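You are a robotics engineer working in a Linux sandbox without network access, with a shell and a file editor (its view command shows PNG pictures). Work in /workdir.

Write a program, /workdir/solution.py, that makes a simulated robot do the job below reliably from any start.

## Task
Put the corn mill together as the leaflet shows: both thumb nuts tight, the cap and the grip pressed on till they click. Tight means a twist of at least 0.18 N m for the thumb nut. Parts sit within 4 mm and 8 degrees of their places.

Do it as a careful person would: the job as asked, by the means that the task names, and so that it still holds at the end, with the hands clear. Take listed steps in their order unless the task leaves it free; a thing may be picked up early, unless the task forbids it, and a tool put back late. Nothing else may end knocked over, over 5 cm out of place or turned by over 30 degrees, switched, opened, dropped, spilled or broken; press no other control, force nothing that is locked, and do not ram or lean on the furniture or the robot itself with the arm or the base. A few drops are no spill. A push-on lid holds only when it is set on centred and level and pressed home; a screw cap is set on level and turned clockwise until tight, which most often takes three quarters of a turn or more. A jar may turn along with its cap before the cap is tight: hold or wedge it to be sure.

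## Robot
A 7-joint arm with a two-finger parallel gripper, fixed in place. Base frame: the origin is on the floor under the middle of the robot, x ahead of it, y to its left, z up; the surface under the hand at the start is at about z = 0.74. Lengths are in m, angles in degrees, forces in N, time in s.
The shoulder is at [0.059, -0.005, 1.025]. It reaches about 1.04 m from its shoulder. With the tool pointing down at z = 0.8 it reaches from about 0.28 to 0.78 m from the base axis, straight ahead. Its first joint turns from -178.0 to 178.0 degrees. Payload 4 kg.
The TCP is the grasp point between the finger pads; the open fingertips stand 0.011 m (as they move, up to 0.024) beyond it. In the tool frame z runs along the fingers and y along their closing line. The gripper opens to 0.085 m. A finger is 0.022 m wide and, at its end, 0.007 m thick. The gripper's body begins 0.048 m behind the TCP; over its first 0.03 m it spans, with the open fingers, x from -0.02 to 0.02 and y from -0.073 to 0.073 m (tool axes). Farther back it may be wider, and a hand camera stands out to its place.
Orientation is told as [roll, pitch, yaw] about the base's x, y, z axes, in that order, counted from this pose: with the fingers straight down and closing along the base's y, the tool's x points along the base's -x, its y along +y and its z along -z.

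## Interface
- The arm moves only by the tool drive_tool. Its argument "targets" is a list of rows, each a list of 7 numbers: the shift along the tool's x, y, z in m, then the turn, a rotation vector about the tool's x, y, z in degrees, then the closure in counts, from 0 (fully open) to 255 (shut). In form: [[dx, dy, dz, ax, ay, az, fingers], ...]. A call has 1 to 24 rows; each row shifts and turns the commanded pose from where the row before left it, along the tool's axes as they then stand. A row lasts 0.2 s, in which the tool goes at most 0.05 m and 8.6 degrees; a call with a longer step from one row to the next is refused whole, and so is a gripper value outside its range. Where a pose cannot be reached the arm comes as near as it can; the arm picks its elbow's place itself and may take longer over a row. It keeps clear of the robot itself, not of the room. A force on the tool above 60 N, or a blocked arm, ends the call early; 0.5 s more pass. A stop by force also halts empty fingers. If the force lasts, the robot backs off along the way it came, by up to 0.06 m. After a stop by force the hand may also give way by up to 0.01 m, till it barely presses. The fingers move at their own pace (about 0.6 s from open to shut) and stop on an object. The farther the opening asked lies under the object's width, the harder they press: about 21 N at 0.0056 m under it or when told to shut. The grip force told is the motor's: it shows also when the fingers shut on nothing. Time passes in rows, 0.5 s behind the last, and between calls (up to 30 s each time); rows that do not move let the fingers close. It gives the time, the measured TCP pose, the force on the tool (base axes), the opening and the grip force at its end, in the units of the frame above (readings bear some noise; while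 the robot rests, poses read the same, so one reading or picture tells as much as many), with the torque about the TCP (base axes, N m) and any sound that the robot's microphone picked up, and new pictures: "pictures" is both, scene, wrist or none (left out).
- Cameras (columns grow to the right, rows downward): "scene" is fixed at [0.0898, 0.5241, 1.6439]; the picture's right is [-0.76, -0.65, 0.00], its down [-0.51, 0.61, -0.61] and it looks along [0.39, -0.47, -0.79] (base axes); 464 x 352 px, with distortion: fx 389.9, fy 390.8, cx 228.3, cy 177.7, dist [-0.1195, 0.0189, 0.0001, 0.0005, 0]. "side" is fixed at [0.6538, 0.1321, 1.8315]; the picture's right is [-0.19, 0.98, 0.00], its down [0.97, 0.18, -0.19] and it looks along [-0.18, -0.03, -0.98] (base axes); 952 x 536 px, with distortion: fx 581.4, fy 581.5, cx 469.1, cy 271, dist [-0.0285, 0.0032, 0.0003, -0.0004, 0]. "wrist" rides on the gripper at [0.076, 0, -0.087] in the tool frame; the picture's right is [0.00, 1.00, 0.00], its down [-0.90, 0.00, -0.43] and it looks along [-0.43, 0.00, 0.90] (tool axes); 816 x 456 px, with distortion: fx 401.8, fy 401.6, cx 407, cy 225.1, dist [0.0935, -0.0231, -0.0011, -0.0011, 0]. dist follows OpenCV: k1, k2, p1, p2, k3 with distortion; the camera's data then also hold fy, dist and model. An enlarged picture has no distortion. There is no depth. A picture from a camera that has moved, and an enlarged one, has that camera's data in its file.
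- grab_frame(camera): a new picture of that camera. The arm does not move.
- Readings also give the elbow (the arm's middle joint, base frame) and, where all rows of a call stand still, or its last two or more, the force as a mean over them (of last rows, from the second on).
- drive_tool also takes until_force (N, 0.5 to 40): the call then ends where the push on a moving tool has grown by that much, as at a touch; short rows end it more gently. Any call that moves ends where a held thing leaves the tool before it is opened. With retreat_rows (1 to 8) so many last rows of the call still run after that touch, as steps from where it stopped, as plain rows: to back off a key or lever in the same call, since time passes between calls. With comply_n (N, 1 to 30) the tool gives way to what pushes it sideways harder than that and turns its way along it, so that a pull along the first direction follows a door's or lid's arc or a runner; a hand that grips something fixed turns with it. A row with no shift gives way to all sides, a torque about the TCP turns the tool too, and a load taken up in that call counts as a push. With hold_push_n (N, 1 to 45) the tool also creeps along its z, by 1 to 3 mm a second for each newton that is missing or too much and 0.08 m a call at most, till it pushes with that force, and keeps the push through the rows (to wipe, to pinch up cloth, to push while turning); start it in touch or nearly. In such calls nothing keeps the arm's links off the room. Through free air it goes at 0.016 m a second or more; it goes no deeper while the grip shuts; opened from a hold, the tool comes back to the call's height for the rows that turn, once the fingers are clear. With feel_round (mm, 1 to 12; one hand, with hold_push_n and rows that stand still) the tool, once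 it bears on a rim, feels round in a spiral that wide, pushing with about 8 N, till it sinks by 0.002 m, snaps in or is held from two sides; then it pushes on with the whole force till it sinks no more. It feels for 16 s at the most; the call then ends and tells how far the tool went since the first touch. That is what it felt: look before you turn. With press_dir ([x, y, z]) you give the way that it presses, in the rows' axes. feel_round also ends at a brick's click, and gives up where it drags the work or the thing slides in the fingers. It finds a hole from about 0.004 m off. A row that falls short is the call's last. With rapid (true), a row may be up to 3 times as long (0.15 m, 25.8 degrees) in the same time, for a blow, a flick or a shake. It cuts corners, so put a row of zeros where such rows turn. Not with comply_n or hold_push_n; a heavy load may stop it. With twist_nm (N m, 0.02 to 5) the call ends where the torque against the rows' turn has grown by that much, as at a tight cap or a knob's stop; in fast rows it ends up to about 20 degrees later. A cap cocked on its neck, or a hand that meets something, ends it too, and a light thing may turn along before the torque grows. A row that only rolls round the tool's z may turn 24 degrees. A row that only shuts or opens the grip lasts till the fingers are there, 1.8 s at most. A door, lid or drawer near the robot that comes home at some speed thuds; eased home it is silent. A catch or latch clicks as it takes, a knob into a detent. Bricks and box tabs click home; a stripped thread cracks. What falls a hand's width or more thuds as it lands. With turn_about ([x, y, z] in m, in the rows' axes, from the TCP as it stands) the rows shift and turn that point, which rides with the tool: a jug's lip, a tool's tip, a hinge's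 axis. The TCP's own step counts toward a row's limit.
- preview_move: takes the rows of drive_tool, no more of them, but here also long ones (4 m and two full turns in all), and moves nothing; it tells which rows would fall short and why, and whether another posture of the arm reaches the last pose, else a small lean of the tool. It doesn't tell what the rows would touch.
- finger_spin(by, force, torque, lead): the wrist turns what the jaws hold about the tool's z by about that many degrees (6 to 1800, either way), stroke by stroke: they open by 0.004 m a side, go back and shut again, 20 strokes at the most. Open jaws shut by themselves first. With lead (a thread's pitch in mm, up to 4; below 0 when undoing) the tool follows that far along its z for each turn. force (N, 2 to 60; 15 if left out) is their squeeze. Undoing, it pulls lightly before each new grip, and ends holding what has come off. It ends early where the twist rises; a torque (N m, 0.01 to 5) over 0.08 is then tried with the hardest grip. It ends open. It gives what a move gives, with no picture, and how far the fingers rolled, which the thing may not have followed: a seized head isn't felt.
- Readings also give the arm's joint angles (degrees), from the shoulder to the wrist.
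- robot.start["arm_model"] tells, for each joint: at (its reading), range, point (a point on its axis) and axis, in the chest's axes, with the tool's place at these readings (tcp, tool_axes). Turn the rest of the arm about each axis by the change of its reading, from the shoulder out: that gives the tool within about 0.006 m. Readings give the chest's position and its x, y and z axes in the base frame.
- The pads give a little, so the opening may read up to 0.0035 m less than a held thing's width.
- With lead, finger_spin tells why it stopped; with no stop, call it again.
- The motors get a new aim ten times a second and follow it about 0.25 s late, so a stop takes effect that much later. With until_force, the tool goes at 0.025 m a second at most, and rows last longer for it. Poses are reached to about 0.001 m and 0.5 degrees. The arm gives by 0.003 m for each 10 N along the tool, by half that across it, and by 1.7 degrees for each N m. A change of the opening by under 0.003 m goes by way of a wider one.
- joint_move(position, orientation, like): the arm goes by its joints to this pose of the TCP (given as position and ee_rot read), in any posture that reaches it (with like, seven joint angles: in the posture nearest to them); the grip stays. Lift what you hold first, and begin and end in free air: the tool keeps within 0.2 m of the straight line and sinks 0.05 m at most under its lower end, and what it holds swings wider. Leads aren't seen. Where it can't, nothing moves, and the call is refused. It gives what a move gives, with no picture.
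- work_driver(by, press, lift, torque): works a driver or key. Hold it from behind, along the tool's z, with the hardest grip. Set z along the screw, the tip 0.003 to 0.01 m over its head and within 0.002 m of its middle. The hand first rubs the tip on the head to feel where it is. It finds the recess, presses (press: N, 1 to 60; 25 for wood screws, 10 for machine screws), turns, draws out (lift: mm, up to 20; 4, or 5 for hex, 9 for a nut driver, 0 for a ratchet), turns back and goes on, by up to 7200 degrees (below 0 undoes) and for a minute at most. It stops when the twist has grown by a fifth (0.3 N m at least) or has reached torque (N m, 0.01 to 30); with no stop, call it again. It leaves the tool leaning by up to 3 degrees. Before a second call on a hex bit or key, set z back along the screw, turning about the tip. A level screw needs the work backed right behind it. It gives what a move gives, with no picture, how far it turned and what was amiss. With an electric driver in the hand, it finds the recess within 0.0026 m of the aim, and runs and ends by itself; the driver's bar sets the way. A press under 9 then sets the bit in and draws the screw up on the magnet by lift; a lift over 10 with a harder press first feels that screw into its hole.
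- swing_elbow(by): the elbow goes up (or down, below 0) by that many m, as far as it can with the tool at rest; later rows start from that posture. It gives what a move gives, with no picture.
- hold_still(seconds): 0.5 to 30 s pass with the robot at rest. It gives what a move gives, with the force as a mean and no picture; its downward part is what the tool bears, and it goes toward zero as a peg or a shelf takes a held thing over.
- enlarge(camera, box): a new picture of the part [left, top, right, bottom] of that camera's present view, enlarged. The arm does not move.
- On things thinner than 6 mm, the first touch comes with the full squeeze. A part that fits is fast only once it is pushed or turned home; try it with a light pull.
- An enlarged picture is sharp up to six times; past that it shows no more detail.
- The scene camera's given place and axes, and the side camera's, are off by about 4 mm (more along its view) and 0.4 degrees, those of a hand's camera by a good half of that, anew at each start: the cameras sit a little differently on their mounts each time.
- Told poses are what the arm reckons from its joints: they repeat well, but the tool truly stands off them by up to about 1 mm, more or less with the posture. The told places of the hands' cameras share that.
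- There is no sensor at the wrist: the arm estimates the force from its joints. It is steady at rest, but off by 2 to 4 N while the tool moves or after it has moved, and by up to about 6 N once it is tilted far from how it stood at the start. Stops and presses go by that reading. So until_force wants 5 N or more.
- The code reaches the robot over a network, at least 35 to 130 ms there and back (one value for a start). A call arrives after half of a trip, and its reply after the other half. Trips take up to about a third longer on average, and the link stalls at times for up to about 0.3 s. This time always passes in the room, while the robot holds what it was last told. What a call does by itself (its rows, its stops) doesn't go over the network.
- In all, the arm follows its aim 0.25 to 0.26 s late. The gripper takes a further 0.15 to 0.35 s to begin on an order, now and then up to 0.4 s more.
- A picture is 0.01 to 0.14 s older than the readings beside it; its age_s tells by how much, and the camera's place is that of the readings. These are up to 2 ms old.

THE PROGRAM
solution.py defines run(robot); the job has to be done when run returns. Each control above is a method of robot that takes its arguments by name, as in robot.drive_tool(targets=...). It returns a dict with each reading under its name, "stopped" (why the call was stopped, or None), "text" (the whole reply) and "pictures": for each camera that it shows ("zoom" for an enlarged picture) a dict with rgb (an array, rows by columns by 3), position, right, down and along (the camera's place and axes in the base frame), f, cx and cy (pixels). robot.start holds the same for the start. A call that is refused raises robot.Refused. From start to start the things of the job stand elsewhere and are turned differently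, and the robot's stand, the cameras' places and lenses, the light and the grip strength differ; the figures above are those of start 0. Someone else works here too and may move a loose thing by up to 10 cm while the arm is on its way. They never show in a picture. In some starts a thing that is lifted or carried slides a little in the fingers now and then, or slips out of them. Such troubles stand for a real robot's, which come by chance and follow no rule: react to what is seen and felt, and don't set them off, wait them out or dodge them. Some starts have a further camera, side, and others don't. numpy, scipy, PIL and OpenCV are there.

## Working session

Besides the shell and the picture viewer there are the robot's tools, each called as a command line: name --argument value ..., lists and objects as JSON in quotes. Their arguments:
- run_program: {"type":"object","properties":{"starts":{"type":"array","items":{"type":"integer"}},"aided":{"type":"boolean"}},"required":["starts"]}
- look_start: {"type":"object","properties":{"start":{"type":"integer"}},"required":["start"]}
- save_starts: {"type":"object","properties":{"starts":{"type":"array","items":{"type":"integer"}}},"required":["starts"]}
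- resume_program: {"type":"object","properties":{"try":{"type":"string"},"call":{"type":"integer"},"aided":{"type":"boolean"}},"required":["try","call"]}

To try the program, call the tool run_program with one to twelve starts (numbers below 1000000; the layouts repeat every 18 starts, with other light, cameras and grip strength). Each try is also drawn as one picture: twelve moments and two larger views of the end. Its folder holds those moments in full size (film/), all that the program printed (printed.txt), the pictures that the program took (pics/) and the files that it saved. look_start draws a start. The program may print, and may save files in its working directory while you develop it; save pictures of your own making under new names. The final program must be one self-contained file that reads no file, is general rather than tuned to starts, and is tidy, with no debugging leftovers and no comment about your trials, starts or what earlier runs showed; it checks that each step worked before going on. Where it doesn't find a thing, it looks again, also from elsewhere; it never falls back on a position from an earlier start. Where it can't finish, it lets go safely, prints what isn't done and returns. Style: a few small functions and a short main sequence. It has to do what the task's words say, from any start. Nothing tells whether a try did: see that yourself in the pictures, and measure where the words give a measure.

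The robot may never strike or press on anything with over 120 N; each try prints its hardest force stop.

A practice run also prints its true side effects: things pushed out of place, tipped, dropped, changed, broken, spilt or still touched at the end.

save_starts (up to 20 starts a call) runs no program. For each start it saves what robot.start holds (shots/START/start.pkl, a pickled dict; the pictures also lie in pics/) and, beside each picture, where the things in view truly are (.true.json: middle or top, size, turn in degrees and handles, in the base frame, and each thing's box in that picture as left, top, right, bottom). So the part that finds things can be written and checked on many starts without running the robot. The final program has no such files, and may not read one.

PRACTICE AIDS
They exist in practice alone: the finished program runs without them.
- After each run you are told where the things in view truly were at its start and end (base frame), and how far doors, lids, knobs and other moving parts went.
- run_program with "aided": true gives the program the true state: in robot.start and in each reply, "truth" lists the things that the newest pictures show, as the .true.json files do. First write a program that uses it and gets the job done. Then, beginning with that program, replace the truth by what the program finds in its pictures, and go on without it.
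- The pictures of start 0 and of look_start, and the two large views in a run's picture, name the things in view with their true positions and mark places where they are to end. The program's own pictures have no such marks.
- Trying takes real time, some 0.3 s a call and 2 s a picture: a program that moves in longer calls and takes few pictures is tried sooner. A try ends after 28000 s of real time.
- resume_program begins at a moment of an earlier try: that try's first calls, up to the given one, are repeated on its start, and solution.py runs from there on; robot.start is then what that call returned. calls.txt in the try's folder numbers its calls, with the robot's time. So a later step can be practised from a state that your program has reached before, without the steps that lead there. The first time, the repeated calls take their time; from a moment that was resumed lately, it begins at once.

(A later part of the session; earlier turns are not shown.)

```bash
cd /workdir && cat runs/015_start60/log.txt | cut -c1-170
```

```text
[9] == drawer cpu 1 q [38.4, -1.1, 3.7, 90.8, -0.2, 57.9, 0.3]
[57] mill 0.69 at [0.6432 0.0553 0.7401] 17.3 [np.float64(0.68), np.float64(-0.34)]
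[62] inspect grip: grip 0.88 at [ 0.603 -0.152  0.752] tilt 0
[68] inspect cap: cap 0.87 at [ 0.569 -0.206  0.752] tilt 0
[74] inspect bar: bar 0.97 at [ 0.662 -0.289  0.752] tilt 0
[80] inspect crank: crank 0.75 at [ 0.449 -0.252  0.744] tilt 11
[87] inspect nut: nut 0.84 at [ 0.468 -0.099  0.74 ] tilt 0
[94] inspect nut: nut 0.83 at [ 0.744 -0.094  0.748] tilt 49
[101] inspect drawer: drawer 0.66 at [0.643 0.235 0.752] tilt 0
[106] inspect spindle: spindle 0.47 at [0.457 0.204 0.74 ] tilt 0
[111] inspect ring: ring 0.78 at [0.554 0.351 0.752] tilt 0
[118] inspect hopper: hopper 0.87 at [0.733 0.426 0.748] tilt 14
[118] room: tow 4 blocking ['grip']
[129] pick grip cost 0.1 lean 0 seen 0.86/0.88 [ 0.2 -0.1 -0. ]
[141]  hold 0.83 0.83 w 30.0 [ 0.5  0.  -0.2] [-0.  -0.3  0. ]
[149]  down [-0.5 -0.   0.2]
[153]  put 0.88 [-0.9  0.1 -0. ]
[153] room: tow 4 blocking []
[167]  towed [-62.   -5.5   7. ] of [-39.8  -3.8   0. ] [11.1, 2.5, 11.7] tilt 0.8
[178] mill 0.33 at [0.6105 0.0494 0.7401] 18.0 [np.float64(0.4), np.float64(-0.31)]
[178] TROUBLE the mill does not show clearly
[197] forgetting mill 0.32
[214] mill 0.67 at [0.6262 0.0543 0.7401] 18.0 [np.float64(0.75), np.float64(-0.35)]
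[214] room: tow 0 blocking ['nut']
[221] pick nut cost 6.5 lean 60 seen 0.85/0.83 [ 0.2 -0.7 -0. ]
[240]  hold 0.91 0.91 w 27.9 [ 0.   0.1 -0.8] [-0.   0.5 -0. ]
[249]  down [ 0.1 -0.6  0.6]
[253]  put 0.84 [ 0.2 -0.1  0. ]
[253] room: tow 0 blocking []
[260] pick drawer cost 0.2 lean 0 seen 0.76/0.66 [-0.2 -0.1 -0.2]
[276]  hold 0.71 0.71 w 56.1 [ 0.1  0.2 -0.2] [ 0.1  0.7 -0.1]
[287]  in [ 0.4 -0.2 -0.7]
[306]  pushed -96.9
[309] TROUBLE the drawer is not pushed home
[342] mill 0.68 at [0.6263 0.0544 0.7402] 18.0 [np.float64(-0.32), np.float64(-0.34)]
[356]  pushed -96.9
[359] TROUBLE the drawer is not pushed home
[390] mill 0.68 at [0.6262 0.0546 0.7402] 18.0 [np.float64(-0.32), np.float64(-0.36)]
[405]  pushed -97.1
[407] == ring cpu 70 q [13.5, 52.0, 40.8, 65.8, -32.8, 73.0, -46.7]
[416] pick ring cost 0.9 lean 0 seen 0.69/0.78 [0.4 1.  0.3]
[434]  hold 0.88 0.88 w 56.1 [ 0.   0.2 -0.7] [ 0.2 -0.6 -0. ]
[434]  base 0.82 [0.6 0.1 0. ]
[442]  down [-0.   0.1  0.5]
[446]  confirm 0.89 [-0.3  0.1  0.4] 0.4
[446] == spindle cpu 75 q [12.7, 40.8, 14.5, 71.2, -10.6, 68.9, 50.2]
[451] pick spindle cost 0.2 lean 0 seen 0.52/0.47 [ 1.   1.1 -0. ]
[466]  hold 0.64 0.64 w 12.0 [-0.7  0.1 -0.1] [0.3 0.2 0. ]
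[466]  base 0.71 [0.2 0.1 0.1]
[477]  down [-0.8 -0.2 -0.5]
[481]  confirm 0.59 [-0.6  1.1 -0. ] 0.0
[481] == hopper cpu 76 q [35.2, 54.3, 78.3, 64.1, -53.2, 96.7, -89.5]
[486] pick hopper cost 1.8 lean 35 seen 0.89/0.87 [-0.1  0.4  0.2]
[504]  hold 0.32 0.92 w 3.9 [-7.3 -0.2 -2.3] [-0.7  0.2 -0.6]
[504] TROUBLE the hopper has slid in the fingers
[513]  hold 0.92 0.92 w 3.9 [ 0.3 -0.1 -0.4] [-0.2 -0.  -0.2]
[521]  down [ 0.3 -0.1 -0.6]
[525]  put 0.90 [-0.2  0.1  0.1]
[527] TWISTED [83.8, 47.2, 71.7, 68.0, -10.1, 86.4, -82.6]
[539] pick hopper cost 1.1 lean 24 seen 0.91/0.87 [-0.1 -1.3  0.3]
[556]  hold 0.85 0.85 w 5.1 [ 2.7  0.2 -1.2] [-0.4  0.2 -0.1]
[556]  base 0.69 [-0.3  0.5  0.1]
[575]  down [0.9 0.8 0.4]
[579]  confirm 0.91 [ 0.8 -0.6 -0.1] 0.2
[579] == bar cpu 84 q [23.5, 44.1, 4.1, 62.3, 17.1, 87.1, 55.0]
[584] pick bar cost 0.6 lean 0 seen 0.94/0.97 [0.4 0.  0.4]
[599]  hold 0.89 0.89 w 24.0 [-0.2  0.1 -0.4] [ 0.  -0.   0.2]
[599]  base 0.82 [0.5 0.3 0.1]
[608]  down [ 0.6  0.3 30.7]
[610]  hold 0.89 0.89 w 24.0 [-0.   0.  -0.1] [0. 0. 0.]
[610]  base 0.82 [0.5 0.2 0.1]
[617]  down [-0.3 -0.  30.4]
[619]  hold 0.88 0.88 w 24.0 [-0.  0. -0.] [ 0.  0. -0.]
[619]  base 0.81 [0.2 0.3 0.1]
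[628]  down [ 0.3  0.  30.6]
[631]  hold 0.89 0.89 w 24.0 [ 0. -0. -0.] [ 0. -0. -0.]
[631]  base 0.84 [0.8 0.5 0.1]
[637]  down [ 0.2  0.1 30.3]
[640]  hold 0.87 0.87 w 24.0 [-0.  0. -0.] [ 0.  0. -0.]
[640]  base 0.80 [0.3 0.3 0.1]
[654]  down [ 0.4 -0.   0.6]
[658]  confirm 0.91 [-1.  -0.7  0.2] 0.2
[658] == nut cpu 87 q [7.5, 38.3, 4.4, 63.1, -3.0, 78.6, 14.8]
[663] pick nut cost 0.4 lean 0 seen 0.83/0.84 [ 0.2 -0.6  0.1]
[676]  hold 0.90 0.90 w 27.9 [-0.2  0.1 -0. ] [-0.   0.3  0. ]
[676]  base 0.74 [ 0.3 -0.   0. ]
[685]  down [-0.1 -0.   5.6]
[708]  spin 360.0 
[768]  spin 720.0 
[831]  spin 720.0 
[874]  spin 362.0 the twist at the wrist rose to the torque asked for
[882]  spin 60.0 
[887]  confirm 0.88 [0.7 0.1 0. ] 0.0
[887] == nut cpu 88 q [-30.0, 45.7, -69.8, 76.2, 42.0, 85.8, -54.1]
[891] pick nut cost 0.4 lean 0 seen 0.85/0.83 [-0.3  0.   0.1]
[906]  hold 0.88 0.88 w 27.9 [-0.3  0.  -0.3] [-0.  0.  0.]
[906]  base 0.83 [-0.5 -0.3  0.1]
[915]  down [-0.3  0.1  5.2]
[947]  spin 360.0 
[1008]  spin 720.0 
[1058]  spin 720.0 
[1112]  spin 373.0 the twist at the wrist rose to the torque asked for
[1125]  spin 2.0 the twist at the wrist rose to the torque asked for
[1127]  confirm 0.78 [-0.5 -0.1  0. ] 0.0
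[1127] == crank cpu 89 q [-0.1, 52.2, -23.2, 36.9, 17.9, 93.6, -8.0]
[1139]  pinch 7.5
[1148] pick crank cost 0.3 lean 12 seen 0.72/0.75 [ 0.3 -0.4 -0. ]
[1166]  hold 0.75 0.75 w 24.0 [-0.7  0.  -0. ] [-0.   1.6 -0.4]
[1166]  base 0.69 [0.3 0.3 0. ]
[1174]  down [0.7 0.2 1.6]
[1178]  confirm 0.74 [-1.   0.6  0.3] 0.3
[1178] == cap cpu 90 q [9.4, 56.5, 12.4, 23.0, -7.2, 114.0, 14.3]
[1182]  crank 0.62 [-0.5  0.8  0.6] [-1.9  3.7 -0.7]
[1186] pick cap cost 0.5 lean 0 seen 0.86/0.87 [-0.2 -0.9  0. ]
[1202]  hold 0.90 0.90 w 21.6 [-0.4  0.1 -0.3] [ 0.   0.5 -0. ]
[1202]  base 0.77 [0.9 0.8 0. ]
[1210]  down [ 0.5 -0.   0.2]
[1211]  press [0.8 0.  0.1] [-2.7, -1.2, 8.8] False
[1212]  press [1.2 0.2 0.1] [-3.4, -1.3, 9.6] False
[1212]  press [ 1.1  0.2 -0. ] [-3.3, -1.3, 10.7] False
[1213]  press [ 1.6  0.2 -1.2] [-3.2, -0.5, 12.3] True
[1218] == grip cpu 92 q [23.3, 40.1, 40.5, 59.0, -25.5, 88.4, -106.6]
[1224]  crank 0.77 [0.1 0.1 0.4] [ 0.5  3.2 -0.1]
[1231] pick grip cost 0.1 lean 0 seen 0.86/0.88 [0.2 0.1 0. ]
[1243]  hold 0.81 0.81 w 30.0 [-0.4  0.1 -0.5] [-0.1 -0.1  0. ]
[1251]  down [0.4 0.3 0.3]
[1255]  put 0.87 [-0.3 -0.2  0. ]
[1257] pick grip cost 0.1 lean 0 seen 0.86/0.88 [-0.1  0.1  0. ]
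[1268]  hold 0.80 0.80 w 30.0 [-0.2  0.1 -0.4] [-0.1 -0.2  0. ]
[1276]  down [-0.4 -1.2  0.3]
[1280]  put 0.85 [-0.5 -0.9  0. ]
[1282] pick grip cost 0.1 lean 0 seen 0.86/0.88 [-0.  0.  0.]
[1291]  hold 0.82 0.82 w 30.0 [ 0.1  0.1 -0.3] [-0.1 -0.2  0. ]
[1299]  down [-0.2  0.4  0.3]
[1303]  put 0.87 [-0.4  0.7  0. ]
[1304] pick grip cost 0.1 lean 0 seen 0.86/0.88 [-0.5 -0.   0. ]
[1317]  hold 0.82 0.82 w 30.0 [ 0.   0.1 -0.2] [-0.2 -0.2  0. ]
[1326]  down [ 0.2 -1.   0.4]
[1330]  put 0.87 [-0.1 -0.5  0. ]
[1332] pick grip cost 0.1 lean 0 seen 0.86/0.88 [0.1 0.2 0. ]
[1343]  hold 0.78 0.78 w 30.0 [-0.1  0.1 -0.3] [-0.2 -0.4 -0. ]
[1351]  down [ 0.5 -0.7  0.2]
[1355]  put 0.86 [-0.3 -0.4  0. ]
[1355] TROUBLE no grasp takes the grip to its place
[1367]  crank 0.77 [0.1 0.5 0.5] [ 0.3  3.4 -0.2]
[1374] pick grip cost 0.1 lean 0 seen 0.87/0.88 [0.1 0.1 0. ]
[1387]  hold 0.83 0.83 w 30.0 [-0.1  0.1 -0.2] [-0.2 -0.6  0. ]
[1392]  down [ 0.4 -0.2  0.6]
[1396]  put 0.87 [-0.   0.1  0. ]
[1397] pick grip cost 0.1 lean 0 seen 0.86/0.88 [ 0.2 -0.2  0. ]
[1410]  hold 0.82 0.82 w 30.0 [-0.2  0.1 -0.2] [-0.2 -0.3  0. ]
[1417]  down [0.1 0.3 0.4]
[1421]  put 0.87 [-0.4  0.9 -0. ]
[1423] pick grip cost 0.1 lean 0 seen 0.87/0.88 [ 0.5 -0.2 -0. ]
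[1436]  hold 0.82 0.82 w 30.0 [-0.1  0.1 -0.4] [-0.1 -0.4  0. ]
[1444]  down [ 0.5 -0.1  0.4]
[1448]  put 0.86 [0.1 0.1 0. ]
[1450] pick grip cost 0.1 lean 0 seen 0.86/0.88 [0.2 0.  0. ]
[1462]  hold 0.83 0.83 w 30.0 [-0.   0.  -0.4] [ 0.1 -0.4  0. ]
[1470]  down [-0.3  0.2  0.6]
[1474]  put 0.86 [-0.4  0.1  0. ]
[1476] pick grip cost 0.1 lean 0 seen 0.86/0.88 [-0.  0.  0.]
[1491]  hold 0.82 0.82 w 30.0 [-0.   0.1  0. ] [-0.1 -0.4  0. ]
[1499]  down [-0.1 -0.1  0.5]
[1503]  put 0.86 [-0.3  0.1  0. ]
[1503] TROUBLE no grasp takes the grip to its place
[1515]  crank 0.77 [0.1 0.5 0.5] [ 0.5  3.3 -0.2]
[1521] pick grip cost 0.1 lean 0 seen 0.85/0.88 [ 0.1 -0.1  0. ]
[1532]  hold 0.82 0.82 w 30.0 [ 0.2  0.1 -0.2] [-0.1 -0.5  0. ]
[1537]  down [ 0.2 -0.5  0.3]
[1540]  put 0.86 [-0.  -0.3  0. ]
[1542] pick grip cost 0.1 lean 0 seen 0.86/0.88 [-0.1  0.   0. ]
[1556]  hold 0.82 0.82 w 30.0 [ 0.   0.1 -0.3] [-0.1 -0.5  0. ]
[1562]  down [ 0.4 -0.4  0.4]
[1566]  put 0.86 [0.1 0.3 0. ]
[1567] pick grip cost 0.1 lean 0 seen 0.86/0.88 [ 0.3 -0.   0. ]
[1581]  hold 0.82 0.82 w 30.0 [ 0.3  0.1 -0.3] [-0.1 -0.6  0. ]
[1589]  down [-0.3 -0.4  0.4]
[1593]  put 0.87 [-0.5 -0.4 -0. ]
[1595] pick grip cost 0.1 lean 0 seen 0.86/0.88 [0.1 0.1 0. ]
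[1606]  hold 0.81 0.81 w 30.0 [0.3 0.1 0.3] [-0.2 -0.7  0. ]
[1612]  down [-0.  -0.5  0.6]
[1616]  put 0.87 [-0.2 -0.7 -0. ]
[1618] pick grip cost 0.1 lean 0 seen 0.87/0.88 [0.2 0.2 0. ]
[1630]  hold 0.82 0.82 w 30.0 [-0.1  0.1 -0.5] [-0.1 -0.6  0. ]
[1638]  down [0.3 0.2 0.4]
[1642]  put 0.86 [-0.   0.4  0. ]
[1642] TROUBLE no grasp takes the grip to its place
[1653]  crank 0.78 [0.2 0.4 0.4] [ 0.5  3.3 -0.1]
[1660] pick grip cost 0.1 lean 0 seen 0.87/0.88 [-0.2 -0.4  0. ]
[1675]  hold 0.81 0.81 w 29.7 [-0.5  0.1 -0.9] [-0.2 -0.6 -0. ]
[1683]  down [ 0.1 -1.   0.1]
[1687]  put 0.87 [-0.  -0.7  0. ]
[1689] pick grip cost 0.1 lean 0 seen 0.87/0.88 [-0.5 -0.2  0. ]
[1703]  hold 0.80 0.80 w 29.7 [-0.1  0.  -0.4] [-0.1 -0.7  0. ]
[1711]  down [-0.1 -0.5  0.5]
[1715]  put 0.86 [-0.3 -0.3  0. ]
[1716] pick grip cost 0.1 lean 0 seen 0.86/0.88 [-0.  -0.1 -0. ]
[1728]  hold 0.81 0.81 w 29.7 [-0.4  0.1 -0.5] [-0.2 -0.8 -0. ]
[1733]  down [0.5 0.3 0.4]
[1736]  put 0.86 [ 0.3  0.6 -0. ]
[1738] pick grip cost 0.1 lean 0 seen 0.87/0.88 [-0.1 -0.   0. ]
[1747]  hold 0.82 0.82 w 29.7 [ 0.1  0.1 -0.3] [-0.2 -0.9  0. ]
[1755]  down [-0.1  0.1  0.5]
[1758]  put 0.87 [0.  0.4 0. ]
[1760] pick grip cost 0.1 lean 0 seen 0.85/0.88 [0.1 0.2 0. ]
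[1773]  hold 0.81 0.81 w 29.7 [-0.3  0.1 -0.5] [-0.3 -0.7 -0. ]
[1782]  down [-0.2 -0.4  0.2]
[1785]  put 0.87 [-0.3 -0.3 -0. ]
[1785] TROUBLE no grasp takes the grip to its place
[1797]  crank 0.77 [0.1 0.5 0.5] [ 0.5  3.4 -0.2]
[1804] pick grip cost 0.1 lean 0 seen 0.87/0.88 [-0.3  0.2  0. ]
[1814]  hold 0.81 0.81 w 29.7 [ 0.3  0.1 -0.3] [-0.2 -0.7 -0. ]
[1822]  down [ 0.3 -0.3  0.2]
[1826]  put 0.88 [-0.6 -0.2 -0. ]
[1828] pick grip cost 0.1 lean 0 seen 0.86/0.88 [ 0.1 -0.1  0. ]
[1840]  hold 0.81 0.81 w 29.7 [-0.7  0.1 -0.4] [-0.2 -0.8 -0. ]
[1846]  down [ 0.4 -0.6  0.6]
[1850]  put 0.88 [ 0.5 -0.3  0. ]
[1852] pick grip cost 0.1 lean 0 seen 0.88/0.88 [-0.3  0.1  0. ]
[1864]  hold 0.81 0.81 w 29.7 [-0.2  0.1 -0.7] [-0.2 -0.8 -0. ]
[1872]  down [-0.  -0.7  0.5]
[1876]  put 0.86 [-1.1  0.5  0. ]
[1878] pick grip cost 0.1 lean 0 seen 0.87/0.88 [-0.1 -0.2 -0. ]
[1891]  hold 0.80 0.80 w 29.7 [-0.5  0.1 -0.4] [-0.2 -0.9 -0. ]
[1899]  down [-0.3 -0.4  0.4]
[1903]  put 0.87 [-0.8  0.   0. ]
[1905] pick grip cost 0.1 lean 0 seen 0.87/0.88 [ 0.1 -0.  -0. ]
[1919]  hold 0.80 0.80 w 29.7 [-0.2  0.1 -0.2] [-0.2 -0.8 -0. ]
[1926]  down [-0.3 -0.4  0.4]
[1929]  put 0.86 [-0.5 -0.5  0. ]
[1929] TROUBLE no grasp takes the grip to its place
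[1941]  crank 0.78 [0.2 0.6 0.6] [ 0.4  3.3 -0.2]
[1948] pick grip cost 0.1 lean 0 seen 0.85/0.88 [-0.1  0.3  0. ]
[1960]  hold 0.81 0.81 w 29.7 [0.3 0.1 0.1] [-0.3 -0.9 -0. ]
[1967]  down [-0.2 -0.7  0.5]
[1972]  put 0.87 [-0.4 -0.3  0. ]
[1973] pick grip cost 0.1 lean 0 seen 0.87/0.88 [0.  0.2 0. ]
[1986]  hold 0.79 0.79 w 29.7 [ 0.4  0.1 -0.4] [-0.2 -0.7 -0. ]
[1995]  down [ 0.4 -0.4  0.4]
[1999]  put 0.85 [-0.2 -0.2  0. ]
[2000] pick grip cost 0.1 lean 0 seen 0.87/0.88 [-0.1 -0.   0. ]
[2011]  hold 0.82 0.82 w 29.7 [-0.3  0.1 -0.5] [-0.2 -0.8 -0. ]
[2019]  down [ 0.4 -0.3  0.3]
[2023]  put 0.87 [-0.8  0.5  0. ]
[2024] pick grip cost 0.1 lean 0 seen 0.87/0.88 [-0.2  0.2 -0. ]
[2037]  hold 0.79 0.79 w 29.7 [ 0.2  0.1 -0.2] [-0.3 -1.  -0. ]
[2045]  down [ 0.2 -0.9  0.4]
[2049]  put 0.86 [-0.1 -0.6 -0. ]
[2050] pick grip cost 0.1 lean 0 seen 0.86/0.88 [0.1 0.1 0. ]
[2064]  hold 0.81 0.81 w 29.7 [-0.1  0.1 -0.4] [-0.2 -0.8 -0. ]
[2073]  down [0.2 0.  0.4]
[2077]  put 0.87 [0.1 0.9 0. ]
[2077] TROUBLE no grasp takes the grip to its place
[2089]  crank 0.78 [-0.   0.5  0.7] [ 0.4  3.4 -0.2]
[2095] pick grip cost 0.1 lean 0 seen 0.87/0.88 [ 0.   0.1 -0. ]
[2108]  hold 0.78 0.78 w 29.7 [ 0.2  0.1 -0.1] [-0.2 -1.  -0. ]
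[2116]  down [-0.1 -0.8  0.3]
[2120]  put 0.88 [-0.9 -0.3 -0. ]
[2122] pick grip cost 0.1 lean 0 seen 0.86/0.88 [0.1 0.2 0. ]
[2134]  hold 0.78 0.78 w 29.7 [ 0.   0.1 -0.4] [-0.2 -1.  -0. ]
[2143]  down [ 0.5 -0.3 -0. ]
[2146]  put 0.87 [ 0.1 -0.2  0. ]
[2148] pick grip cost 0.1 lean 0 seen 0.87/0.88 [0.2 0.3 0. ]
[2162]  hold 0.77 0.77 w 29.7 [ 0.   0.1 -0.1] [-0.2 -1.3 -0. ]
[2167]  down [ 0.1 -0.5  0.3]
[2172]  put 0.88 [-0.5 -0.1 -0. ]
[2173] pick grip cost 0.1 lean 0 seen 0.87/0.88 [0.1 0.4 0. ]
[2188]  hold 0.82 0.82 w 29.7 [0.  0.1 0.2] [-0.3 -1.1 -0. ]
[2196]  down [-0.3 -0.4  0.8]
[2200]  put 0.86 [-0.4 -0.1 -0. ]
[2202] pick grip cost 0.1 lean 0 seen 0.88/0.88 [-0.   0.1 -0. ]
[2213]  hold 0.81 0.81 w 29.1 [-0.2  0.2 -0.7] [-0.2 -1.  -0. ]
[2221]  down [ 0.  -0.1  0.4]
[2225]  put 0.87 [-0.1  0.4  0. ]
[2225] TROUBLE no grasp takes the grip to its place
```

View /workdir/runs/015_start60/film.png

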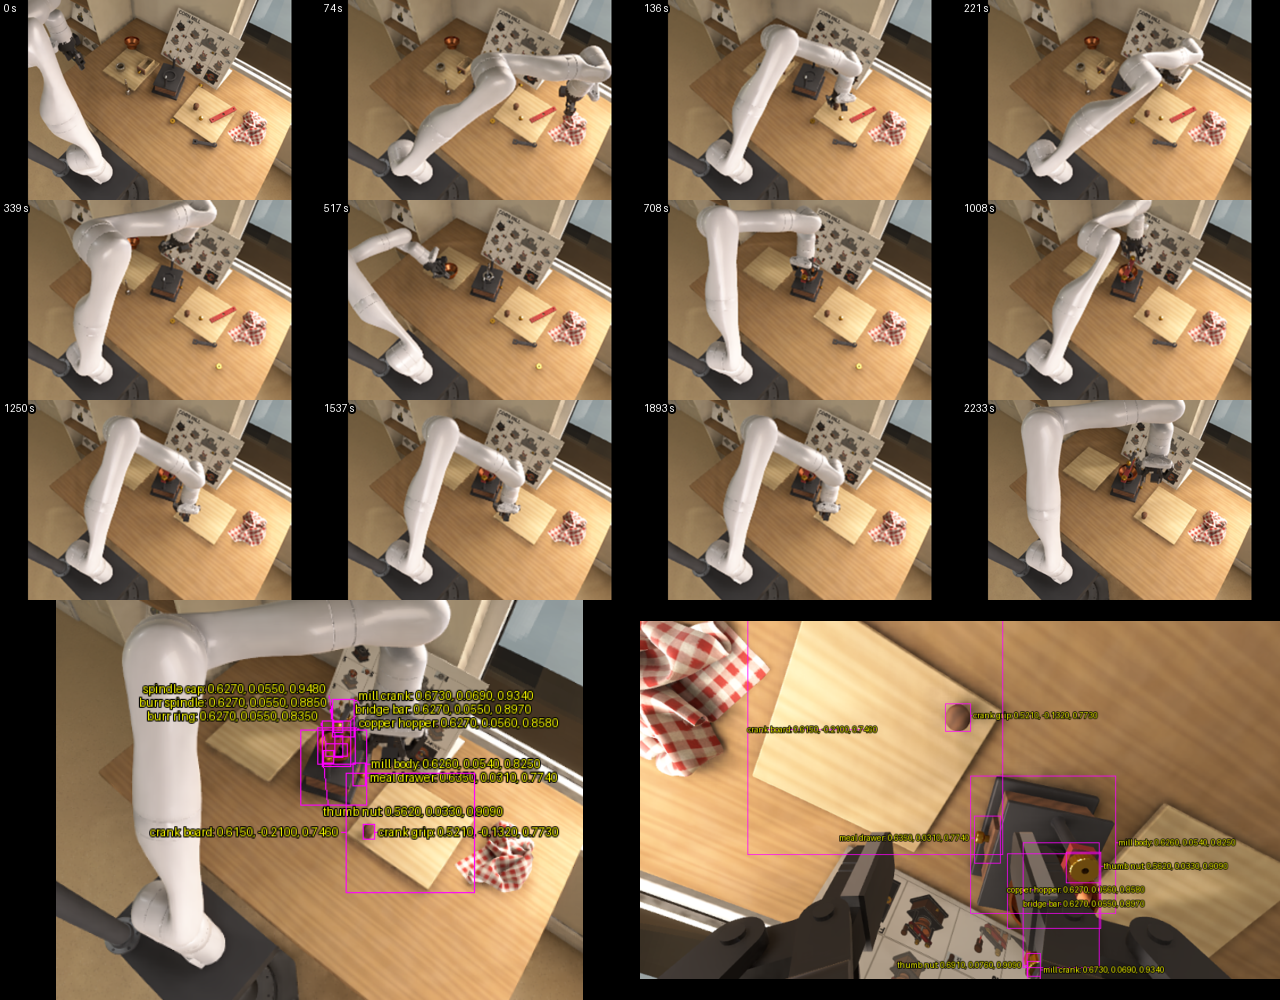

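```bash
cd /workdir && head -c 5000 runs/015_start69/log.txt | cut -c1-150; echo ......; grep -n "towed" -A2 runs/015_*/log.txt | cut -c1-160
```

```text
[7] == drawer cpu 1 q [-1.1, -0.1, -35.5, 89.9, -0.5, 57.8, 1.0]
[48] mill 0.73 at [ 0.5775 -0.4346  0.7395] 66.9 [0, np.float64(0.59)]
[54] inspect spindle: spindle 0.49 at [ 0.433 -0.296  0.74 ] tilt 0
[58] inspect nut: nut 0.85 at [ 0.373 -0.474  0.752] tilt 0
[65] inspect crank: crank 0.68 at [ 0.326 -0.541  0.752] tilt 0
[70] inspect grip: grip 0.76 at [ 0.213 -0.511  0.74 ] tilt 0
[74] inspect nut: nut 0.86 at [ 0.287 -0.414  0.74 ] tilt 0
[80] inspect cap: cap 0.86 at [ 0.149 -0.532  0.751] tilt 86
[86] inspect bar: bar 0.93 at [ 0.405 -0.738  0.75 ] tilt 8
[92] inspect ring: ring 0.84 at [ 0.569 -0.146  0.748] tilt 15
[97] inspect drawer: drawer 0.58 at [ 0.654 -0.089  0.752] tilt 0
[103] inspect hopper: hopper 0.93 at [ 0.846 -0.169  0.752] tilt 0
[103] room: tow 7 blocking ['spindle', 'spindle']
[111] pick spindle cost 0.2 lean 0 seen 0.51/0.49 [-0.  0. -0.]
[123]  hold 0.52 0.52 w 11.9 [ 0.1 -0.1  0.6] [0.1 0.1 0. ]
[132]  down [-0.1 -0.7  0.2]
[136]  put 0.49 [-0.2 -0.4 -0. ]
[136] room: tow 7 blocking ['spindle']
[138] pick spindle cost 0.2 lean 0 seen 0.51/0.49 [-0.2  0.2 -0. ]
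[149]  hold 0.52 0.52 w 11.9 [-0.4 -0.   0.2] [0.2 0.2 0. ]
[158]  down [ 0.2 -0.2  0. ]
[161]  put 0.50 [-0.3 -0.1 -0. ]
[161] room: tow 7 blocking ['spindle']
[164] pick spindle cost 0.2 lean 0 seen 0.52/0.49 [ 0.2  0.2 -0. ]
[173]  hold 0.56 0.56 w 11.9 [-0.5 -0.1  0.1] [0.1 0.3 0. ]
[182]  down [ 0.6  0.3 -0.2]
[186]  put 0.51 [ 0.1  0.2 -0. ]
[186] room: tow 7 blocking ['spindle']
[188] pick spindle cost 0.2 lean 0 seen 0.53/0.49 [ 0.2 -0.  -0. ]
[202]  hold 0.55 0.55 w 11.9 [-0.7 -0.1  0.1] [-0.   0.1  0. ]
[208]  down [-0.2 -0.2  0.2]
[212]  put 0.50 [-0.4 -0.6 -0. ]
[212] room: tow 7 blocking ['spindle']
[214] pick spindle cost 0.2 lean 0 seen 0.51/0.49 [ 0.1  0.1 -0. ]
[226]  hold 0.52 0.52 w 11.9 [-0.6 -0.1  0.3] [0.1 0.2 0. ]
[234]  down [0.1 0.  0. ]
[238]  put 0.52 [-0.3  0.1 -0. ]
[238] room: tow 7 blocking ['spindle']
[241] pick spindle cost 0.2 lean 0 seen 0.50/0.49 [ 0.3  0.1 -0. ]
[255]  hold 0.34 0.41 w 11.9 [-0.  -0.5 -0.1] [-0.3  2.7 -0. ]
[263]  down [-0.7 -1.  15.8]
[267]  put 0.50 [-1.1  0.1 -0. ]
[267] room: tow 7 blocking ['spindle']
[269] pick spindle cost 0.2 lean 0 seen 0.51/0.49 [ 0.4 -0.1 -0. ]
[279]  hold 0.42 0.42 w 11.9 [ 0.6 -0.5  0.2] [-0.3  4.1  0. ]
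[280]  down [-5.6 -2.8 21.3]
[280] TROUBLE the spindle found no level place
[283] TROUBLE in recovery: the arm was stopped: stopped in row 1: the held thing left the tool; the commanded pose is now the measured one
[287] room: tow 7 blocking []
[304]  towed [-74.6  67.3   0.2] of [-53.6  45.    0. ] [1.5, -0.8, 0.9] tilt 1.3
[315] mill 0.04 at [ 0.5173 -0.3801  0.7395] -114.1 [np.float64(-0.28), 0]
[315] TROUBLE the mill does not show clearly
[320] TWISTED [-33.4, 38.8, 66.6, 73.0, -54.7, 104.1, -113.1]
[339] forgetting mill 0.07
[354] mill 0.75 at [ 0.5731 -0.4297  0.7395] -112.5 [np.float64(0.67), 0]
[362] inspect spindle: spindle 0.55 at [ 0.481 -0.225  0.74 ] tilt 0
[362] room: tow 6 blocking ['spindle']
[370] pick spindle cost 0.2 lean 0 seen 0.50/0.55 [ 0.2 -0.3 -0. ]
[380]  hold 0.51 0.51 w 11.9 [-0.7  0.  -0.1] [0.1 0.1 0. ]
[388]  down [ 0.2  0.6 -0.3]
[392]  put 0.55 [-0.5 -0.2 -0. ]
[392] room: tow 6 blocking ['spindle']
[395] pick spindle cost 0.2 lean 0 seen 0.55/0.55 [0.1 0.3 0. ]
[406]  hold 0.53 0.53 w 11.9 [-1.1 -0.  -0.4] [-0.1  0.5  0. ]
[415]  down [ 0.3  0.  -0.5]
[419]  put 0.58 [-0.3 -0.4  0. ]
[419] room: tow 6 blocking ['spindle']
[421] pick spindle cost 0.2 lean 0 seen 0.54/0.55 [0.  0.2 0. ]
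[433]  hold 0.52 0.52 w 11.9 [-0.5  0.1 -0. ] [ 0.2 -0.   0. ]
[441]  down [0.1 0.1 0.4]
[445]  put 0.53 [-0.1 -0.1  0. ]
[445] room: tow 6 blocking ['spindle']
[448] pick spindle cost 0.2 lean 0 seen 0.54/0.55 [ 0.2  0.2 -0. ]
[460]  hold 0.53 0.53 w 11.9 [-0.6  0.1 -0.2] [0.3 0.1 0. ]
[468]  down [ 0.7 -0.2  0.3]
[472]  put 0.56 [ 0.4 -0.1 -0. ]
[472] room: tow 6 blocking ['spindle']
[475] pick spindle cost 0.2 lean 0 seen 0.56/0.55 [ 0.1 -0.   0. ]
[486]  hold 0.53 0.53 w 11.9 [ 0.1 -0.1 -0.2] [-0.1  0.   0. ]
[491]  down [ 0.2 -0.  -0.6]
[495]  put 0.55 [-0.1 -0.4  0. ]
[495] room: tow 6 blocking ['spindle']
[498] pick spindle cost 0.2 lean 0 seen 0.55/0.55 [ 0.1 -0.2  0. ]
[505]  hold 0.51 0.51 w 11.9 [-0.4  0.1  0.1] [ 0.2 -0.3  0. ]
[513]  down [0.1 0.1 0.8]
[517]  put 0.55 [-0.4  0.4  0. ]
[517] room: tow 6 blocking ['spindle']
[519] pick spindle cost 0.2 lean 0 seen 0.59/0.55 [-0.1 -0.2  0. ]
[530]  hold 0.54 0.54 w 11.9 [-0.7  0.  -0.1] [0.  0.1 0. ]
[539]  down [-0.4  0.3 -0.2]
[542]  put 0.60 [-1.  -0.1  0. ]
[542] room: tow 6 blocking ['spindle']
[545] pick spindle cost 0.2 lean 0 seen 0.60/0.55 [0.4 0.1 0. ]
[552]  hold 0.54 0.54 w 11.9 [-0.3  0.   0.1] [ 0.2  0.1 -0. ]
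[560]  down [ 0.9 -0.5 -0.2]
[564]  put 0.61 [ 0.6 -0.5  0. ]
[564] room: tow 6 blocking ['spindle']
[567] pick spindle cost 0.2 lean 0 seen 0.56/0.55 [-0.3  0.  -0. ]
[574]  hold 0.56 0.56 w 11.9 [-0.2  0.1  0.2] [ 0.2  0.1 -0. ]
[583]  down [
......
runs/015_start56/log.txt:24:[198]  towed [-130.2   -2.7   -0.4] of [-100.    -1.7    0. ] [0.1, 0.8, 0.7] tilt 0.0
runs/015_start56/log.txt-25-[212] mill 0.05 at [0.5585 0.0125 0.7401] 81.0 [0, np.float64(-0.18)]
runs/015_start56/log.txt-26-[212] TROUBLE the mill does not show clearly
--
runs/015_start56/log.txt:32:[271]  towed [-97.8  -0.7   4.7] of [-80.   -0.8   0. ] [19.2, 0.7, 2.1] tilt 2.0
runs/015_start56/log.txt-33-[284] mill 0.68 at [0.5735 0.0015 0.74  ] 71.5 [0, np.float64(-0.32)]
runs/015_start56/log.txt-34-[284] room: tow 0 blocking []
--
runs/015_start60/log.txt:19:[167]  towed [-62.   -5.5   7. ] of [-39.8  -3.8   0. ] [11.1, 2.5, 11.7] tilt 0.8
runs/015_start60/log.txt-20-[178] mill 0.33 at [0.6105 0.0494 0.7401] 18.0 [np.float64(0.4), np.float64(-0.31)]
runs/015_start60/log.txt-21-[178] TROUBLE the mill does not show clearly
--
runs/015_start67/log.txt:19:[160]  towed [-118.4  -22.2    0.4] of [-88.5 -16.6   0. ] [0.2, 0.6, 0.2] tilt 0.2
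runs/015_start67/log.txt-20-[171] mill 0.11 at [0.5526 0.0933 0.74  ] 100.3 [0, np.float64(-0.28)]
runs/015_start67/log.txt-21-[171] TROUBLE the mill does not show clearly
--
runs/015_start67/log.txt:25:[223]  towed [-98.6  -1.5  -1.2] of [-70.   -0.8   0. ] [-0.3, 1.2, -0.4] tilt 0.2
runs/015_start67/log.txt-26-[237] mill 0.10 at [0.5512 0.0983 0.7399] 102.4 [0, np.float64(-0.26)]
runs/015_start67/log.txt-27-[237] TROUBLE the mill does not show clearly
--
runs/015_start67/log.txt:31:[287]  towed [-78.8 -15.8  -0.5] of [-49.   -9.9   0. ] [0.8, 0.8, -0.2] tilt 0.1
runs/015_start67/log.txt-32-[299] mill 0.09 at [0.5436 0.0966 0.7397] 103.4 [0, np.float64(-0.28)]
runs/015_start67/log.txt-33-[299] TROUBLE the mill does not show clearly
--
runs/015_start67/log.txt:37:[346]  towed [-53.7 -11.5   6.9] of [-29.4  -6.    0. ] [6.5, 0.9, 11.2] tilt 1.2
runs/015_start67/log.txt-38-[358] mill 0.74 at [0.5633 0.1034 0.74  ] 106.1 [0, np.float64(-0.34)]
runs/015_start67/log.txt-39-[358] room: tow 0 blocking []
--
runs/015_start69/log.txt:50:[304]  towed [-74.6  67.3   0.2] of [-53.6  45.    0. ] [1.5, -0.8, 0.9] tilt 1.3
runs/015_start69/log.txt-51-[315] mill 0.04 at [ 0.5173 -0.3801  0.7395] -114.1 [np.float64(-0.28), 0]
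runs/015_start69/log.txt-52-[315] TROUBLE the mill does not show clearly
--
runs/015_start69/log.txt:267:[1443]  towed [-66.4  57.3  -0.3] of [-46.   38.5   0. ] [1.3, -0.4, -0.1] tilt 0.5
runs/015_start69/log.txt-268-[1454] mill 0.10 at [ 0.5179 -0.3947  0.7394] -111.6 [np.float64(-0.3), 0]
runs/015_start69/log.txt-269-[1454] TROUBLE the mill does not show clearly
```

```bash
cd /workdir && for s in 63 67; do echo "--- $s"; awk '/== bar/,/== nut/' runs/015_start$s/log.txt | cut -c1-120 | head -70; done
```

```text
--- 63
[395] == bar cpu 70 q [-35.5, 33.7, -26.4, 86.9, -7.7, 49.1, 63.6]
[401] pick bar cost 0.6 lean 0 seen 0.95/0.88 [ 0.4 -0.3  0.3]
[416]  hold 0.91 0.91 w 24.1 [-0.2 -0.1 -0.9] [-0.  -0.   0.2]
[416]  base 0.65 [-0.4 -0.7  0. ]
[421]  down [ 0.6 -0.3 30.7]
[424]  hold 0.91 0.91 w 24.1 [-0.  -0.  -0.1] [-0.  0.  0.]
[424]  base 0.63 [-0.4 -0.9 -0. ]
[432]  down [ 0.3 -0.2 30.9]
[435]  hold 0.90 0.90 w 24.1 [-0. -0. -0.] [-0.  0. -0.]
[435]  base 0.65 [-0.5 -1.   0. ]
[443]  down [-0.3  0.2 30.7]
[445]  hold 0.91 0.91 w 24.1 [ 0.  0. -0.] [-0.  0. -0.]
[445]  base 0.59 [-0.6 -1.  -0.1]
[454]  down [ 0.6 -0.  30.8]
[456]  hold 0.91 0.91 w 24.1 [-0. -0.  0.] [-0. -0. -0.]
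[456]  base 0.62 [-0.7 -1.  -0.1]
[464]  down [-0.1 -0.5 30.8]
[466]  hold 0.90 0.90 w 24.1 [-0. -0. -0.] [-0.  0. -0.]
[466]  base 0.63 [-0.4 -0.8  0. ]
[474]  down [-0.4  0.4 30.9]
[476] TROUBLE the bar does not go down into its place
[481]  hold 0.92 0.92 w 24.1 [ 0. -0. -0.] [-0.  -0.1  0.1]
[489]  down [0.4 0.  1.4]
[492]  put 0.87 [ 0.2 -0.3  0.3]
[522] mill 0.72 at [ 0.61   -0.0186  0.7402] -90.3 [0, 0]
[526] pick bar cost 0.7 lean 0 seen 0.91/0.88 [-0.2 -0.2  0.4]
[546]  hold 0.91 0.91 w 24.1 [ 0.4  0.  -0.3] [-0.   0.4 -0.1]
[546]  base 0.61 [-0.4 -1.2 -0. ]
[552]  down [ 0.7  0.3 30.4]
[554]  hold 0.90 0.90 w 24.1 [ 0.1 -0.  -0.1] [-0.  0. -0.]
[554]  base 0.69 [-0.3 -0.7 -0. ]
[559]  down [ 0.1  0.3 30.7]
[562]  hold 0.90 0.90 w 24.1 [-0. -0. -0.] [-0.  0.  0.]
[562]  base 0.62 [-0.5 -0.9 -0. ]
[578]  down [-0.5  0.2  0.8]
[582]  confirm 0.86 [-0.5  0.3  0.2] 0.2
[582] == nut cpu 79 q [1.6, 35.6, 7.3, 68.2, -4.7, 76.6, -84.9]
--- 67
[528] == bar cpu 93 q [-36.9, 31.2, -54.2, 100.4, 10.9, 50.6, 59.6]
[534] pick bar cost 0.6 lean 0 seen 0.96/0.94 [0.1 0.3 0.4]
[554]  hold 0.89 0.89 w 24.1 [-0.2 -0.3 -0.2] [-0.   0.3  0.1]
[554]  base 0.77 [-1.   1.2  0.1]
[563]  down [ 0.8 -0.2 30.5]
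[565]  hold 0.91 0.91 w 24.1 [-0. -0. -0.] [ 0. -0.  0.]
[565]  base 0.68 [-0.8  0.4  0.1]
[574]  down [ 0.2  0.2 30.7]
[576]  hold 0.90 0.90 w 24.1 [ 0.1 -0.  -0. ] [ 0.  0. -0.]
[576]  base 0.74 [-1.   0.6  0. ]
[585]  down [ 0.1  0.5 30.7]
[587]  hold 0.89 0.89 w 24.1 [ 0.  0. -0.] [ 0. -0. -0.]
[587]  base 0.68 [-0.7 -0.2 -0. ]
[594]  down [ 0.3  0.  30.8]
[596]  hold 0.90 0.90 w 24.1 [ 0.  0. -0.] [ 0.  0. -0.]
[596]  base 0.66 [-0.9  0.1  0.1]
[605]  down [ 0.   0.  30.7]
[607]  hold 0.89 0.89 w 24.1 [-0.  0.  0.] [ 0. -0.  0.]
[607]  base 0.73 [-1.1  0.9  0.1]
[616]  down [-0.3  0.4 30.6]
[617] TROUBLE the bar does not go down into its place
[623]  hold 0.91 0.91 w 24.1 [ 0.2 -0.   0.1] [-0. -0. -0.]
[631]  down [ 0.4 -0.2  1. ]
[635]  put 0.91 [ 0.2 -0.4  0.2]
[664] mill 0.71 at [0.5632 0.1035 0.7401] 106.2 [0, np.float64(-0.34)]
[670] pick bar cost 0.1 lean 0 seen 0.07/0.94 [-0.  -0.7  0. ]
[670] TROUBLE the bar is not where it was
[673] TWISTED [-175.4, -65.7, -83.8, 51.4, -78.3, 113.9, 78.9]
[703] inspect bar: bar 0.95 at [ 0.463 -0.418  0.74 ] tilt 0
[708] pick bar cost 0.1 lean 0 seen 0.93/0.95 [0.2 0.1 0.2]
[726]  hold 0.87 0.87 w 24.1 [-0.  -0.2 -0.4] [0.  0.3 0.1]
[726]  base 0.76 [-0.8  0.9  0.1]
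[735]  down [ 0.2  0.  30.3]
[737]  hold 0.90 0.90 w 24.1 [ 0.  -0.  -0.1] [0. 0. 0.]
[737]  base 0.77 [-0.7  1.   0.1]
[743]  down [-0.3 -0.1 30.2]
[746]  hold 0.89 0.89 w 24.1 [ 0.1 -0.  -0.1] [ 0. -0.  0.]
[746]  base 0.77 [-0.8  1.2  0.1]
[754]  down [ 0.4 -0.2 30.3]
[757]  hold 0.90 0.90 w 24.1 [0. 0. 0.] [ 0. -0. -0.]
[757]  base 0.76 [-0.6  0.7  0.1]
[766]  down [ 0.2 -0.2 30.3]
[768]  hold 0.90 0.90 w 24.1 [-0.  0. -0.] [ 0.  0. -0.]
[768]  base 0.74 [-0.9  1.1  0.1]
[776]  down [ 0.7 -0.2 30.6]
[779]  hold 0.90 0.90 w 24.1 [0.  0.  0.1] [ 0. -0. -0.]
[779]  base 0.65 [-0.6  0.1 -0. ]
[795]  down [-0.4 -0.1  0.3]
[799]  confirm 0.91 [-1.   0.5  0.2] 0.2
[799] == nut cpu 109 q [-1.5, 32.3, -22.5, 76.8, 12.6, 73.2, 84.9]
```

```bash
cd /workdir && ls my | tr '\n' ' '; echo; ls runs/013_start2 runs/013_start2/film | tr '\n' ' '; cat runs/013_start2/printed.txt | cut -c1-220 | head -60; cat runs/013_start2/solution.py 2>/dev/null | tail -70
```

```text
__pycache__ base.py build.sh c1.py c2.py cache_18.pkl cache_19.pkl cache_20.pkl cache_21.pkl cache_22.pkl cache_23.pkl cache_24.pkl cache_25.pkl cache_26.pkl cache_27.pkl cache_28.pkl cache_29.pkl cache_30.pkl cache_31.pkl cache_32.pkl cache_33.pkl cache_34.pkl cache_35.pkl col.pkl d1.py d2.py d3.py d4.py d5.py d6.py d7.py d8.py d9.py data.py dev.py devtail.py dry.py dryall.sh ed.py exact_18.pkl exact_19.pkl exact_20.pkl exact_21.pkl exact_22.pkl exact_23.pkl exact_24.pkl exact_25.pkl exact_26.pkl exact_27.pkl exact_28.pkl exact_29.pkl exact_30.pkl exact_31.pkl exact_32.pkl exact_33.pkl exact_34.pkl exact_35.pkl exp1.py exp2.py exp3.py exp4.py exp5.py exp6.py expbase.py leaf.png m.png mont.py mount9.pkl nap_18.pkl nap_19.pkl nap_20.pkl nap_21.pkl nap_22.pkl nap_23.pkl nap_24.pkl nap_25.pkl nap_26.pkl nap_27.pkl nap_28.pkl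 nap_29.pkl nap_30.pkl nap_31.pkl nap_32.pkl nap_33.pkl nap_34.pkl nap_35.pkl o1.txt o2.txt params.py plot.py seed.py side_0.png side_1.png side_2.png sol_015.py t1.py t10.py t2.py t3.py t4.py t5.py t6.py t7.py t8.py t9.py truth.py z.py zt.py 
runs/013_start2: calls.txt film film.png pics printed.txt solution.py  runs/013_start2/film: 00_0s.png 01_10s.png 02_15s.png 03_15s.png 04_22s.png 05_29s.png 06_35s.png 07_41s.png 08_47s.png 09_47s.png 10_53s.png 11_55s.png None
[37.7] x [0.6482, 0.0085, 0.8392] [-0.5, 0.1, 80.8] F [13.8, -1.5, -0.6] M [0.19, -0.36, -0.23] w 0.072 g 26.7 q3 56.8 
   truth [('mill body', [0.648, 0.009, 0.826], 80.0, 0)]
None
[40.6] x [0.5986, 0.0086, 0.8395] [-0.6, 0.0, 80.8] F [14.6, -1.5, 0.5] M [0.36, 0.12, -0.02] w 0.072 g 26.8 q3 58.1 
   truth [('mill body', [0.599, 0.01, 0.825], 78.0, 0)]
None
[42.3] y [0.5941, 0.0259, 0.8393] [-0.3, 0.8, 80.4] F [6.2, -14.0, 0.4] M [0.33, -0.34, -0.08] w 0.072 g 26.8 q3 58.4 
   truth [('mill body', [0.594, 0.021, 0.825], 79.0, 0)]
None
[44.2] y [0.5928, 0.0177, 0.8387] [-0.2, -0.5, 81.4] F [-0.5, 10.6, -0.2] M [0.1, -0.33, 0.09] w 0.072 g 26.6 q3 57.3 
   truth [('mill body', [0.593, 0.02, 0.825], 79.0, 0)]
None
[46.9] turn [0.5946, 0.008, 0.8392] [-0.5, 0.5, 99.4] F [2.9, -0.9, -0.2] M [0.0, -0.55, -0.67] w 0.0703 g 27.1 q3 54.5 
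   truth [('mill body', [0.593, 0.02, 0.825], 79.0, 0)]
None
[50.6] turn [0.6005, 0.0022, 0.8429] [-0.3, 1.3, 125.1] F [13.5, -7.6, 1.1] M [-0.15, -0.5, -0.16] w 0.0588 g 24.0 q3 48.3 
   truth [('mill body', [0.584, 0.026, 0.825], 81.0, 0)]
[53.0] open [0.6008, 0.0011, 0.844] [-0.5, 2.4, 124.5] F [-1.7, 2.4, 0.1] M [-0.08, -0.21, -0.06] w 0.0852 g 0.1 q3 48.7 
   truth [('mill body', [0.584, 0.026, 0.825], 81.0, 0)]
        if not l: continue
        R=turn(Z,t['yaw'])@(turn(X,-28) if n=='leaflet' else np.eye(3))
        l[0].T=pose(np.array(t['centre'])-R@l[0].shape.middle,R)
import os,pickle,time
def log(b,tag,name=None):
    r=b.arm.reading
    extra={k:v for k,v in r.items() if k not in ('text','pictures','truth','t','position','ee_rot','force','wrist_torque','width','grip_force','joint angles','elbow','chest position','chest axes','mean force',"joints allow a turn about the tool's z of") and v is not None and k!='stopped'}
    print(f"[{r['t']}] {tag}",r['position'],r['ee_rot'],'F',r['force'],'M',r['wrist_torque'],'w',r['width'],'g',r['grip_force'],'q3',r['joint angles'][2],extra or '')
def rel(b,T): 
    d=inverse(b.mill.T)@T; return f"{(d[:3,3]/MM).round(2)} yaw {heading(d[:3,0]):.1f} tilt {tilt_of(d):.1f}"
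def tru(b,name):
    r=b.robot.grab_frame(camera='side')
    print('   truth',[(t['name'],t['centre'],t['yaw'],t['tilt']) for t in r.get('truth',[]) if name in t['name'] or t['name']=='mill body'])
FLAT=spread([3,3,.3],[.1,.1,3])
def look_mill(b,learn=False):
    c=apply(b.mill.T,np.array([0,0,.1])); az=heading(c-b.arm.shoulder); vs=[]
    for yaw,tilt in (((az+90,0),(az+180,25),(az+270,0)) if learn else ((az+180,15),)):
        R=turn(Z,yaw)@turn(Y,tilt)@DOWN; T=pose(c,R@CAMERA[:3,:3])@pose([0,0,-.3])@inverse(CAMERA)
        b.travel(T); vs.append(b.picture(apply(b.mill.T,BODY.hull)))
    b.mill.T,sc=fit(BODY,b.mill.T,vs,FLAT,learn=learn,others=b.others(b.mill)); print('mill',b.mill.T[:3,3],heading(b.mill.T[:3,0]),sc,b.mount.T[:3,3]/MM,np.degrees(rotvec(b.mount.T[:3,:3])))
    return vs
def pick(b,p,goals,entry):
    arm=b.arm
    c,g,start,spare,goal=b.plan(p,goals,entry,p.lean); p.T=start
    arm.counts=int(max(0,3*(OPEN-g.width-2*spare))); b.travel(b.raised(backed(start@g.T,.07),0))
    v=b.picture(apply(p.T,p.shape.hull))
    T,sc=fit(p.shape,p.T,[v],spread([3,3,.3],[.3,.3,3]),others=b.others(p)); print(p.name,'seen',(T[:3,3]-p.T[:3,3])/MM,sc,'lean',g.lean); p.T=T
    tool=p.T@g.T; arm.move(backed(tool,.02)); arm.settle(backed(tool,.02),within=.5*MM); arm.move(tool,.01); log(b,'at')
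    g2=inverse(p.T)@arm.pose
    arm.fingers(0); log(b,'shut'); b.held,b.hold=p,inverse(g2)
    b.hold[1,3]=inverse(g.T)[1,3]
    arm.move(shifted(arm.aim,.02*Z),.01); log(b,'lift'); p.g=g
    return goal
def inhand(b,v):
    p=b.held
    T,sc=fit(p.shape,v.tool@b.hold,[v],spread([1.5,.4,1.5],[1.5,4,1.5]),(2,1,.5,.3),axes=v.tool[:3,:3],others=b.others())
    new=inverse(v.tool)@T; print('  in hand',((apply(new,p.shape.middle)-apply(b.hold,p.shape.middle))/MM).round(2),np.degrees(rotvec(new[:3,:3]@b.hold[:3,:3].T)).round(1),round(sc,2)); b.hold=new
def hover(b,goal,entry,key=np.zeros(3),target=None):
    p,arm=b.held,b.arm
    b.travel(shifted(goal,entry)@inverse(b.hold)); log(b,'hover')
    v=b.picture(np.vstack([apply(arm.pose@b.hold,p.shape.hull),apply(goal,p.shape.hull)]),.02); inhand(b,v)
    v.covers.append((p.shape,v.tool@b.hold))
    T,sc=fit(BODY,b.mill.T,[v],spread([1,1,.2],[.05,.05,.3]),(1,.5,.3),others=b.others(b.mill)); print('  mill now',rel(b,T),round(sc,2))
    D=T@inverse(b.mill.T)
    if target:
        Tt,sc=fit(target.shape,target.T,[v],spread([1,1,.3],[.5,.5,5]),(1,.5,.3),others=b.others(target)); print('  target',rel(b,Tt),round(sc,2)); D=Tt@inverse(target.T)
    return shifted(D@goal,arm.pose[:3,3]-v.tool[:3,3])
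def lower(b,goal,first,force=6):
    arm=b.arm; tool=goal@inverse(b.hold); key=b.hold[:3,3]
    arm.move(shifted(tool,first*Z),.01); arm.settle(shifted(tool,first*Z),key); log(b,'over'); print('   off',((arm.pose@b.hold)[:3,3]-goal[:3,3])/MM)
    arm.touch(-(first+.004)*Z,force); log(b,'down'); print('   off',((arm.pose@b.hold)[:3,3]-goal[:3,3])/MM)
def release(b):
    p,arm=b.held,b.arm; p.T=arm.pose@b.hold
    arm.fingers(p.g.width+6); b.held=None; log(b,'open'); arm.move(backed(arm.aim,.06),.02)
    v=b.picture(apply(p.T,p.shape.hull),.02); p.T,sc=fit(p.shape,p.T,[v],spread([2,2,1],[1,1,2]),others=b.others(p)); print('  after',rel(b,p.T),round(sc,2)); tru(b,p.name)
def begin(robot):
    b=Bench(robot); b.lens=robot.start['pictures']['wrist']; seed(b,robot.start['truth']); arm=b.arm
    arm.move(shifted(arm.aim,Z*(1.15-arm.aim[2,3])))
    arm.unwind(pose([.5,0,1.15],turn(Z,100)@DOWN)); log(b,'unwound')
    v=b.picture(); v.covers=[]; print('pads',fit(pads(arm.width),v.tool,[v],spread(.01,.01),(4,3,2,1,.5,.4),learn=True)[1],b.mount.T[:3,3]/MM)
    look_mill(b,True); return b
def run(robot):
    st=pickle.load(open('/workdir/shots/2/start.pkl','rb'))
    r=robot.hold_still(seconds=.5); robot.start={**st,**r}
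    b=Bench(robot); arm=b.arm; arm.counts=255
    def go(T,tag,**o):
        print(arm.drive(line(arm.aim,T,.005,2),**o)); log(b,tag); tru(b,'mill body')
    go(shifted(arm.aim,[-.03,0,0]),'x'); go(shifted(arm.aim,[-.05,0,0]),'x'); go(shifted(arm.aim,[0,.025,0]),'y');go(shifted(arm.aim,[0,-.025,0]),'y')
    go(pose(arm.aim[:3,3],turn(Z,20)@arm.aim[:3,:3]),'turn');go(pose(arm.aim[:3,3],turn(Z,25)@arm.aim[:3,:3]),'turn')
    arm.fingers(85); log(b,'open'); arm.move(backed(arm.aim,.12)); tru(b,'mill body')
```

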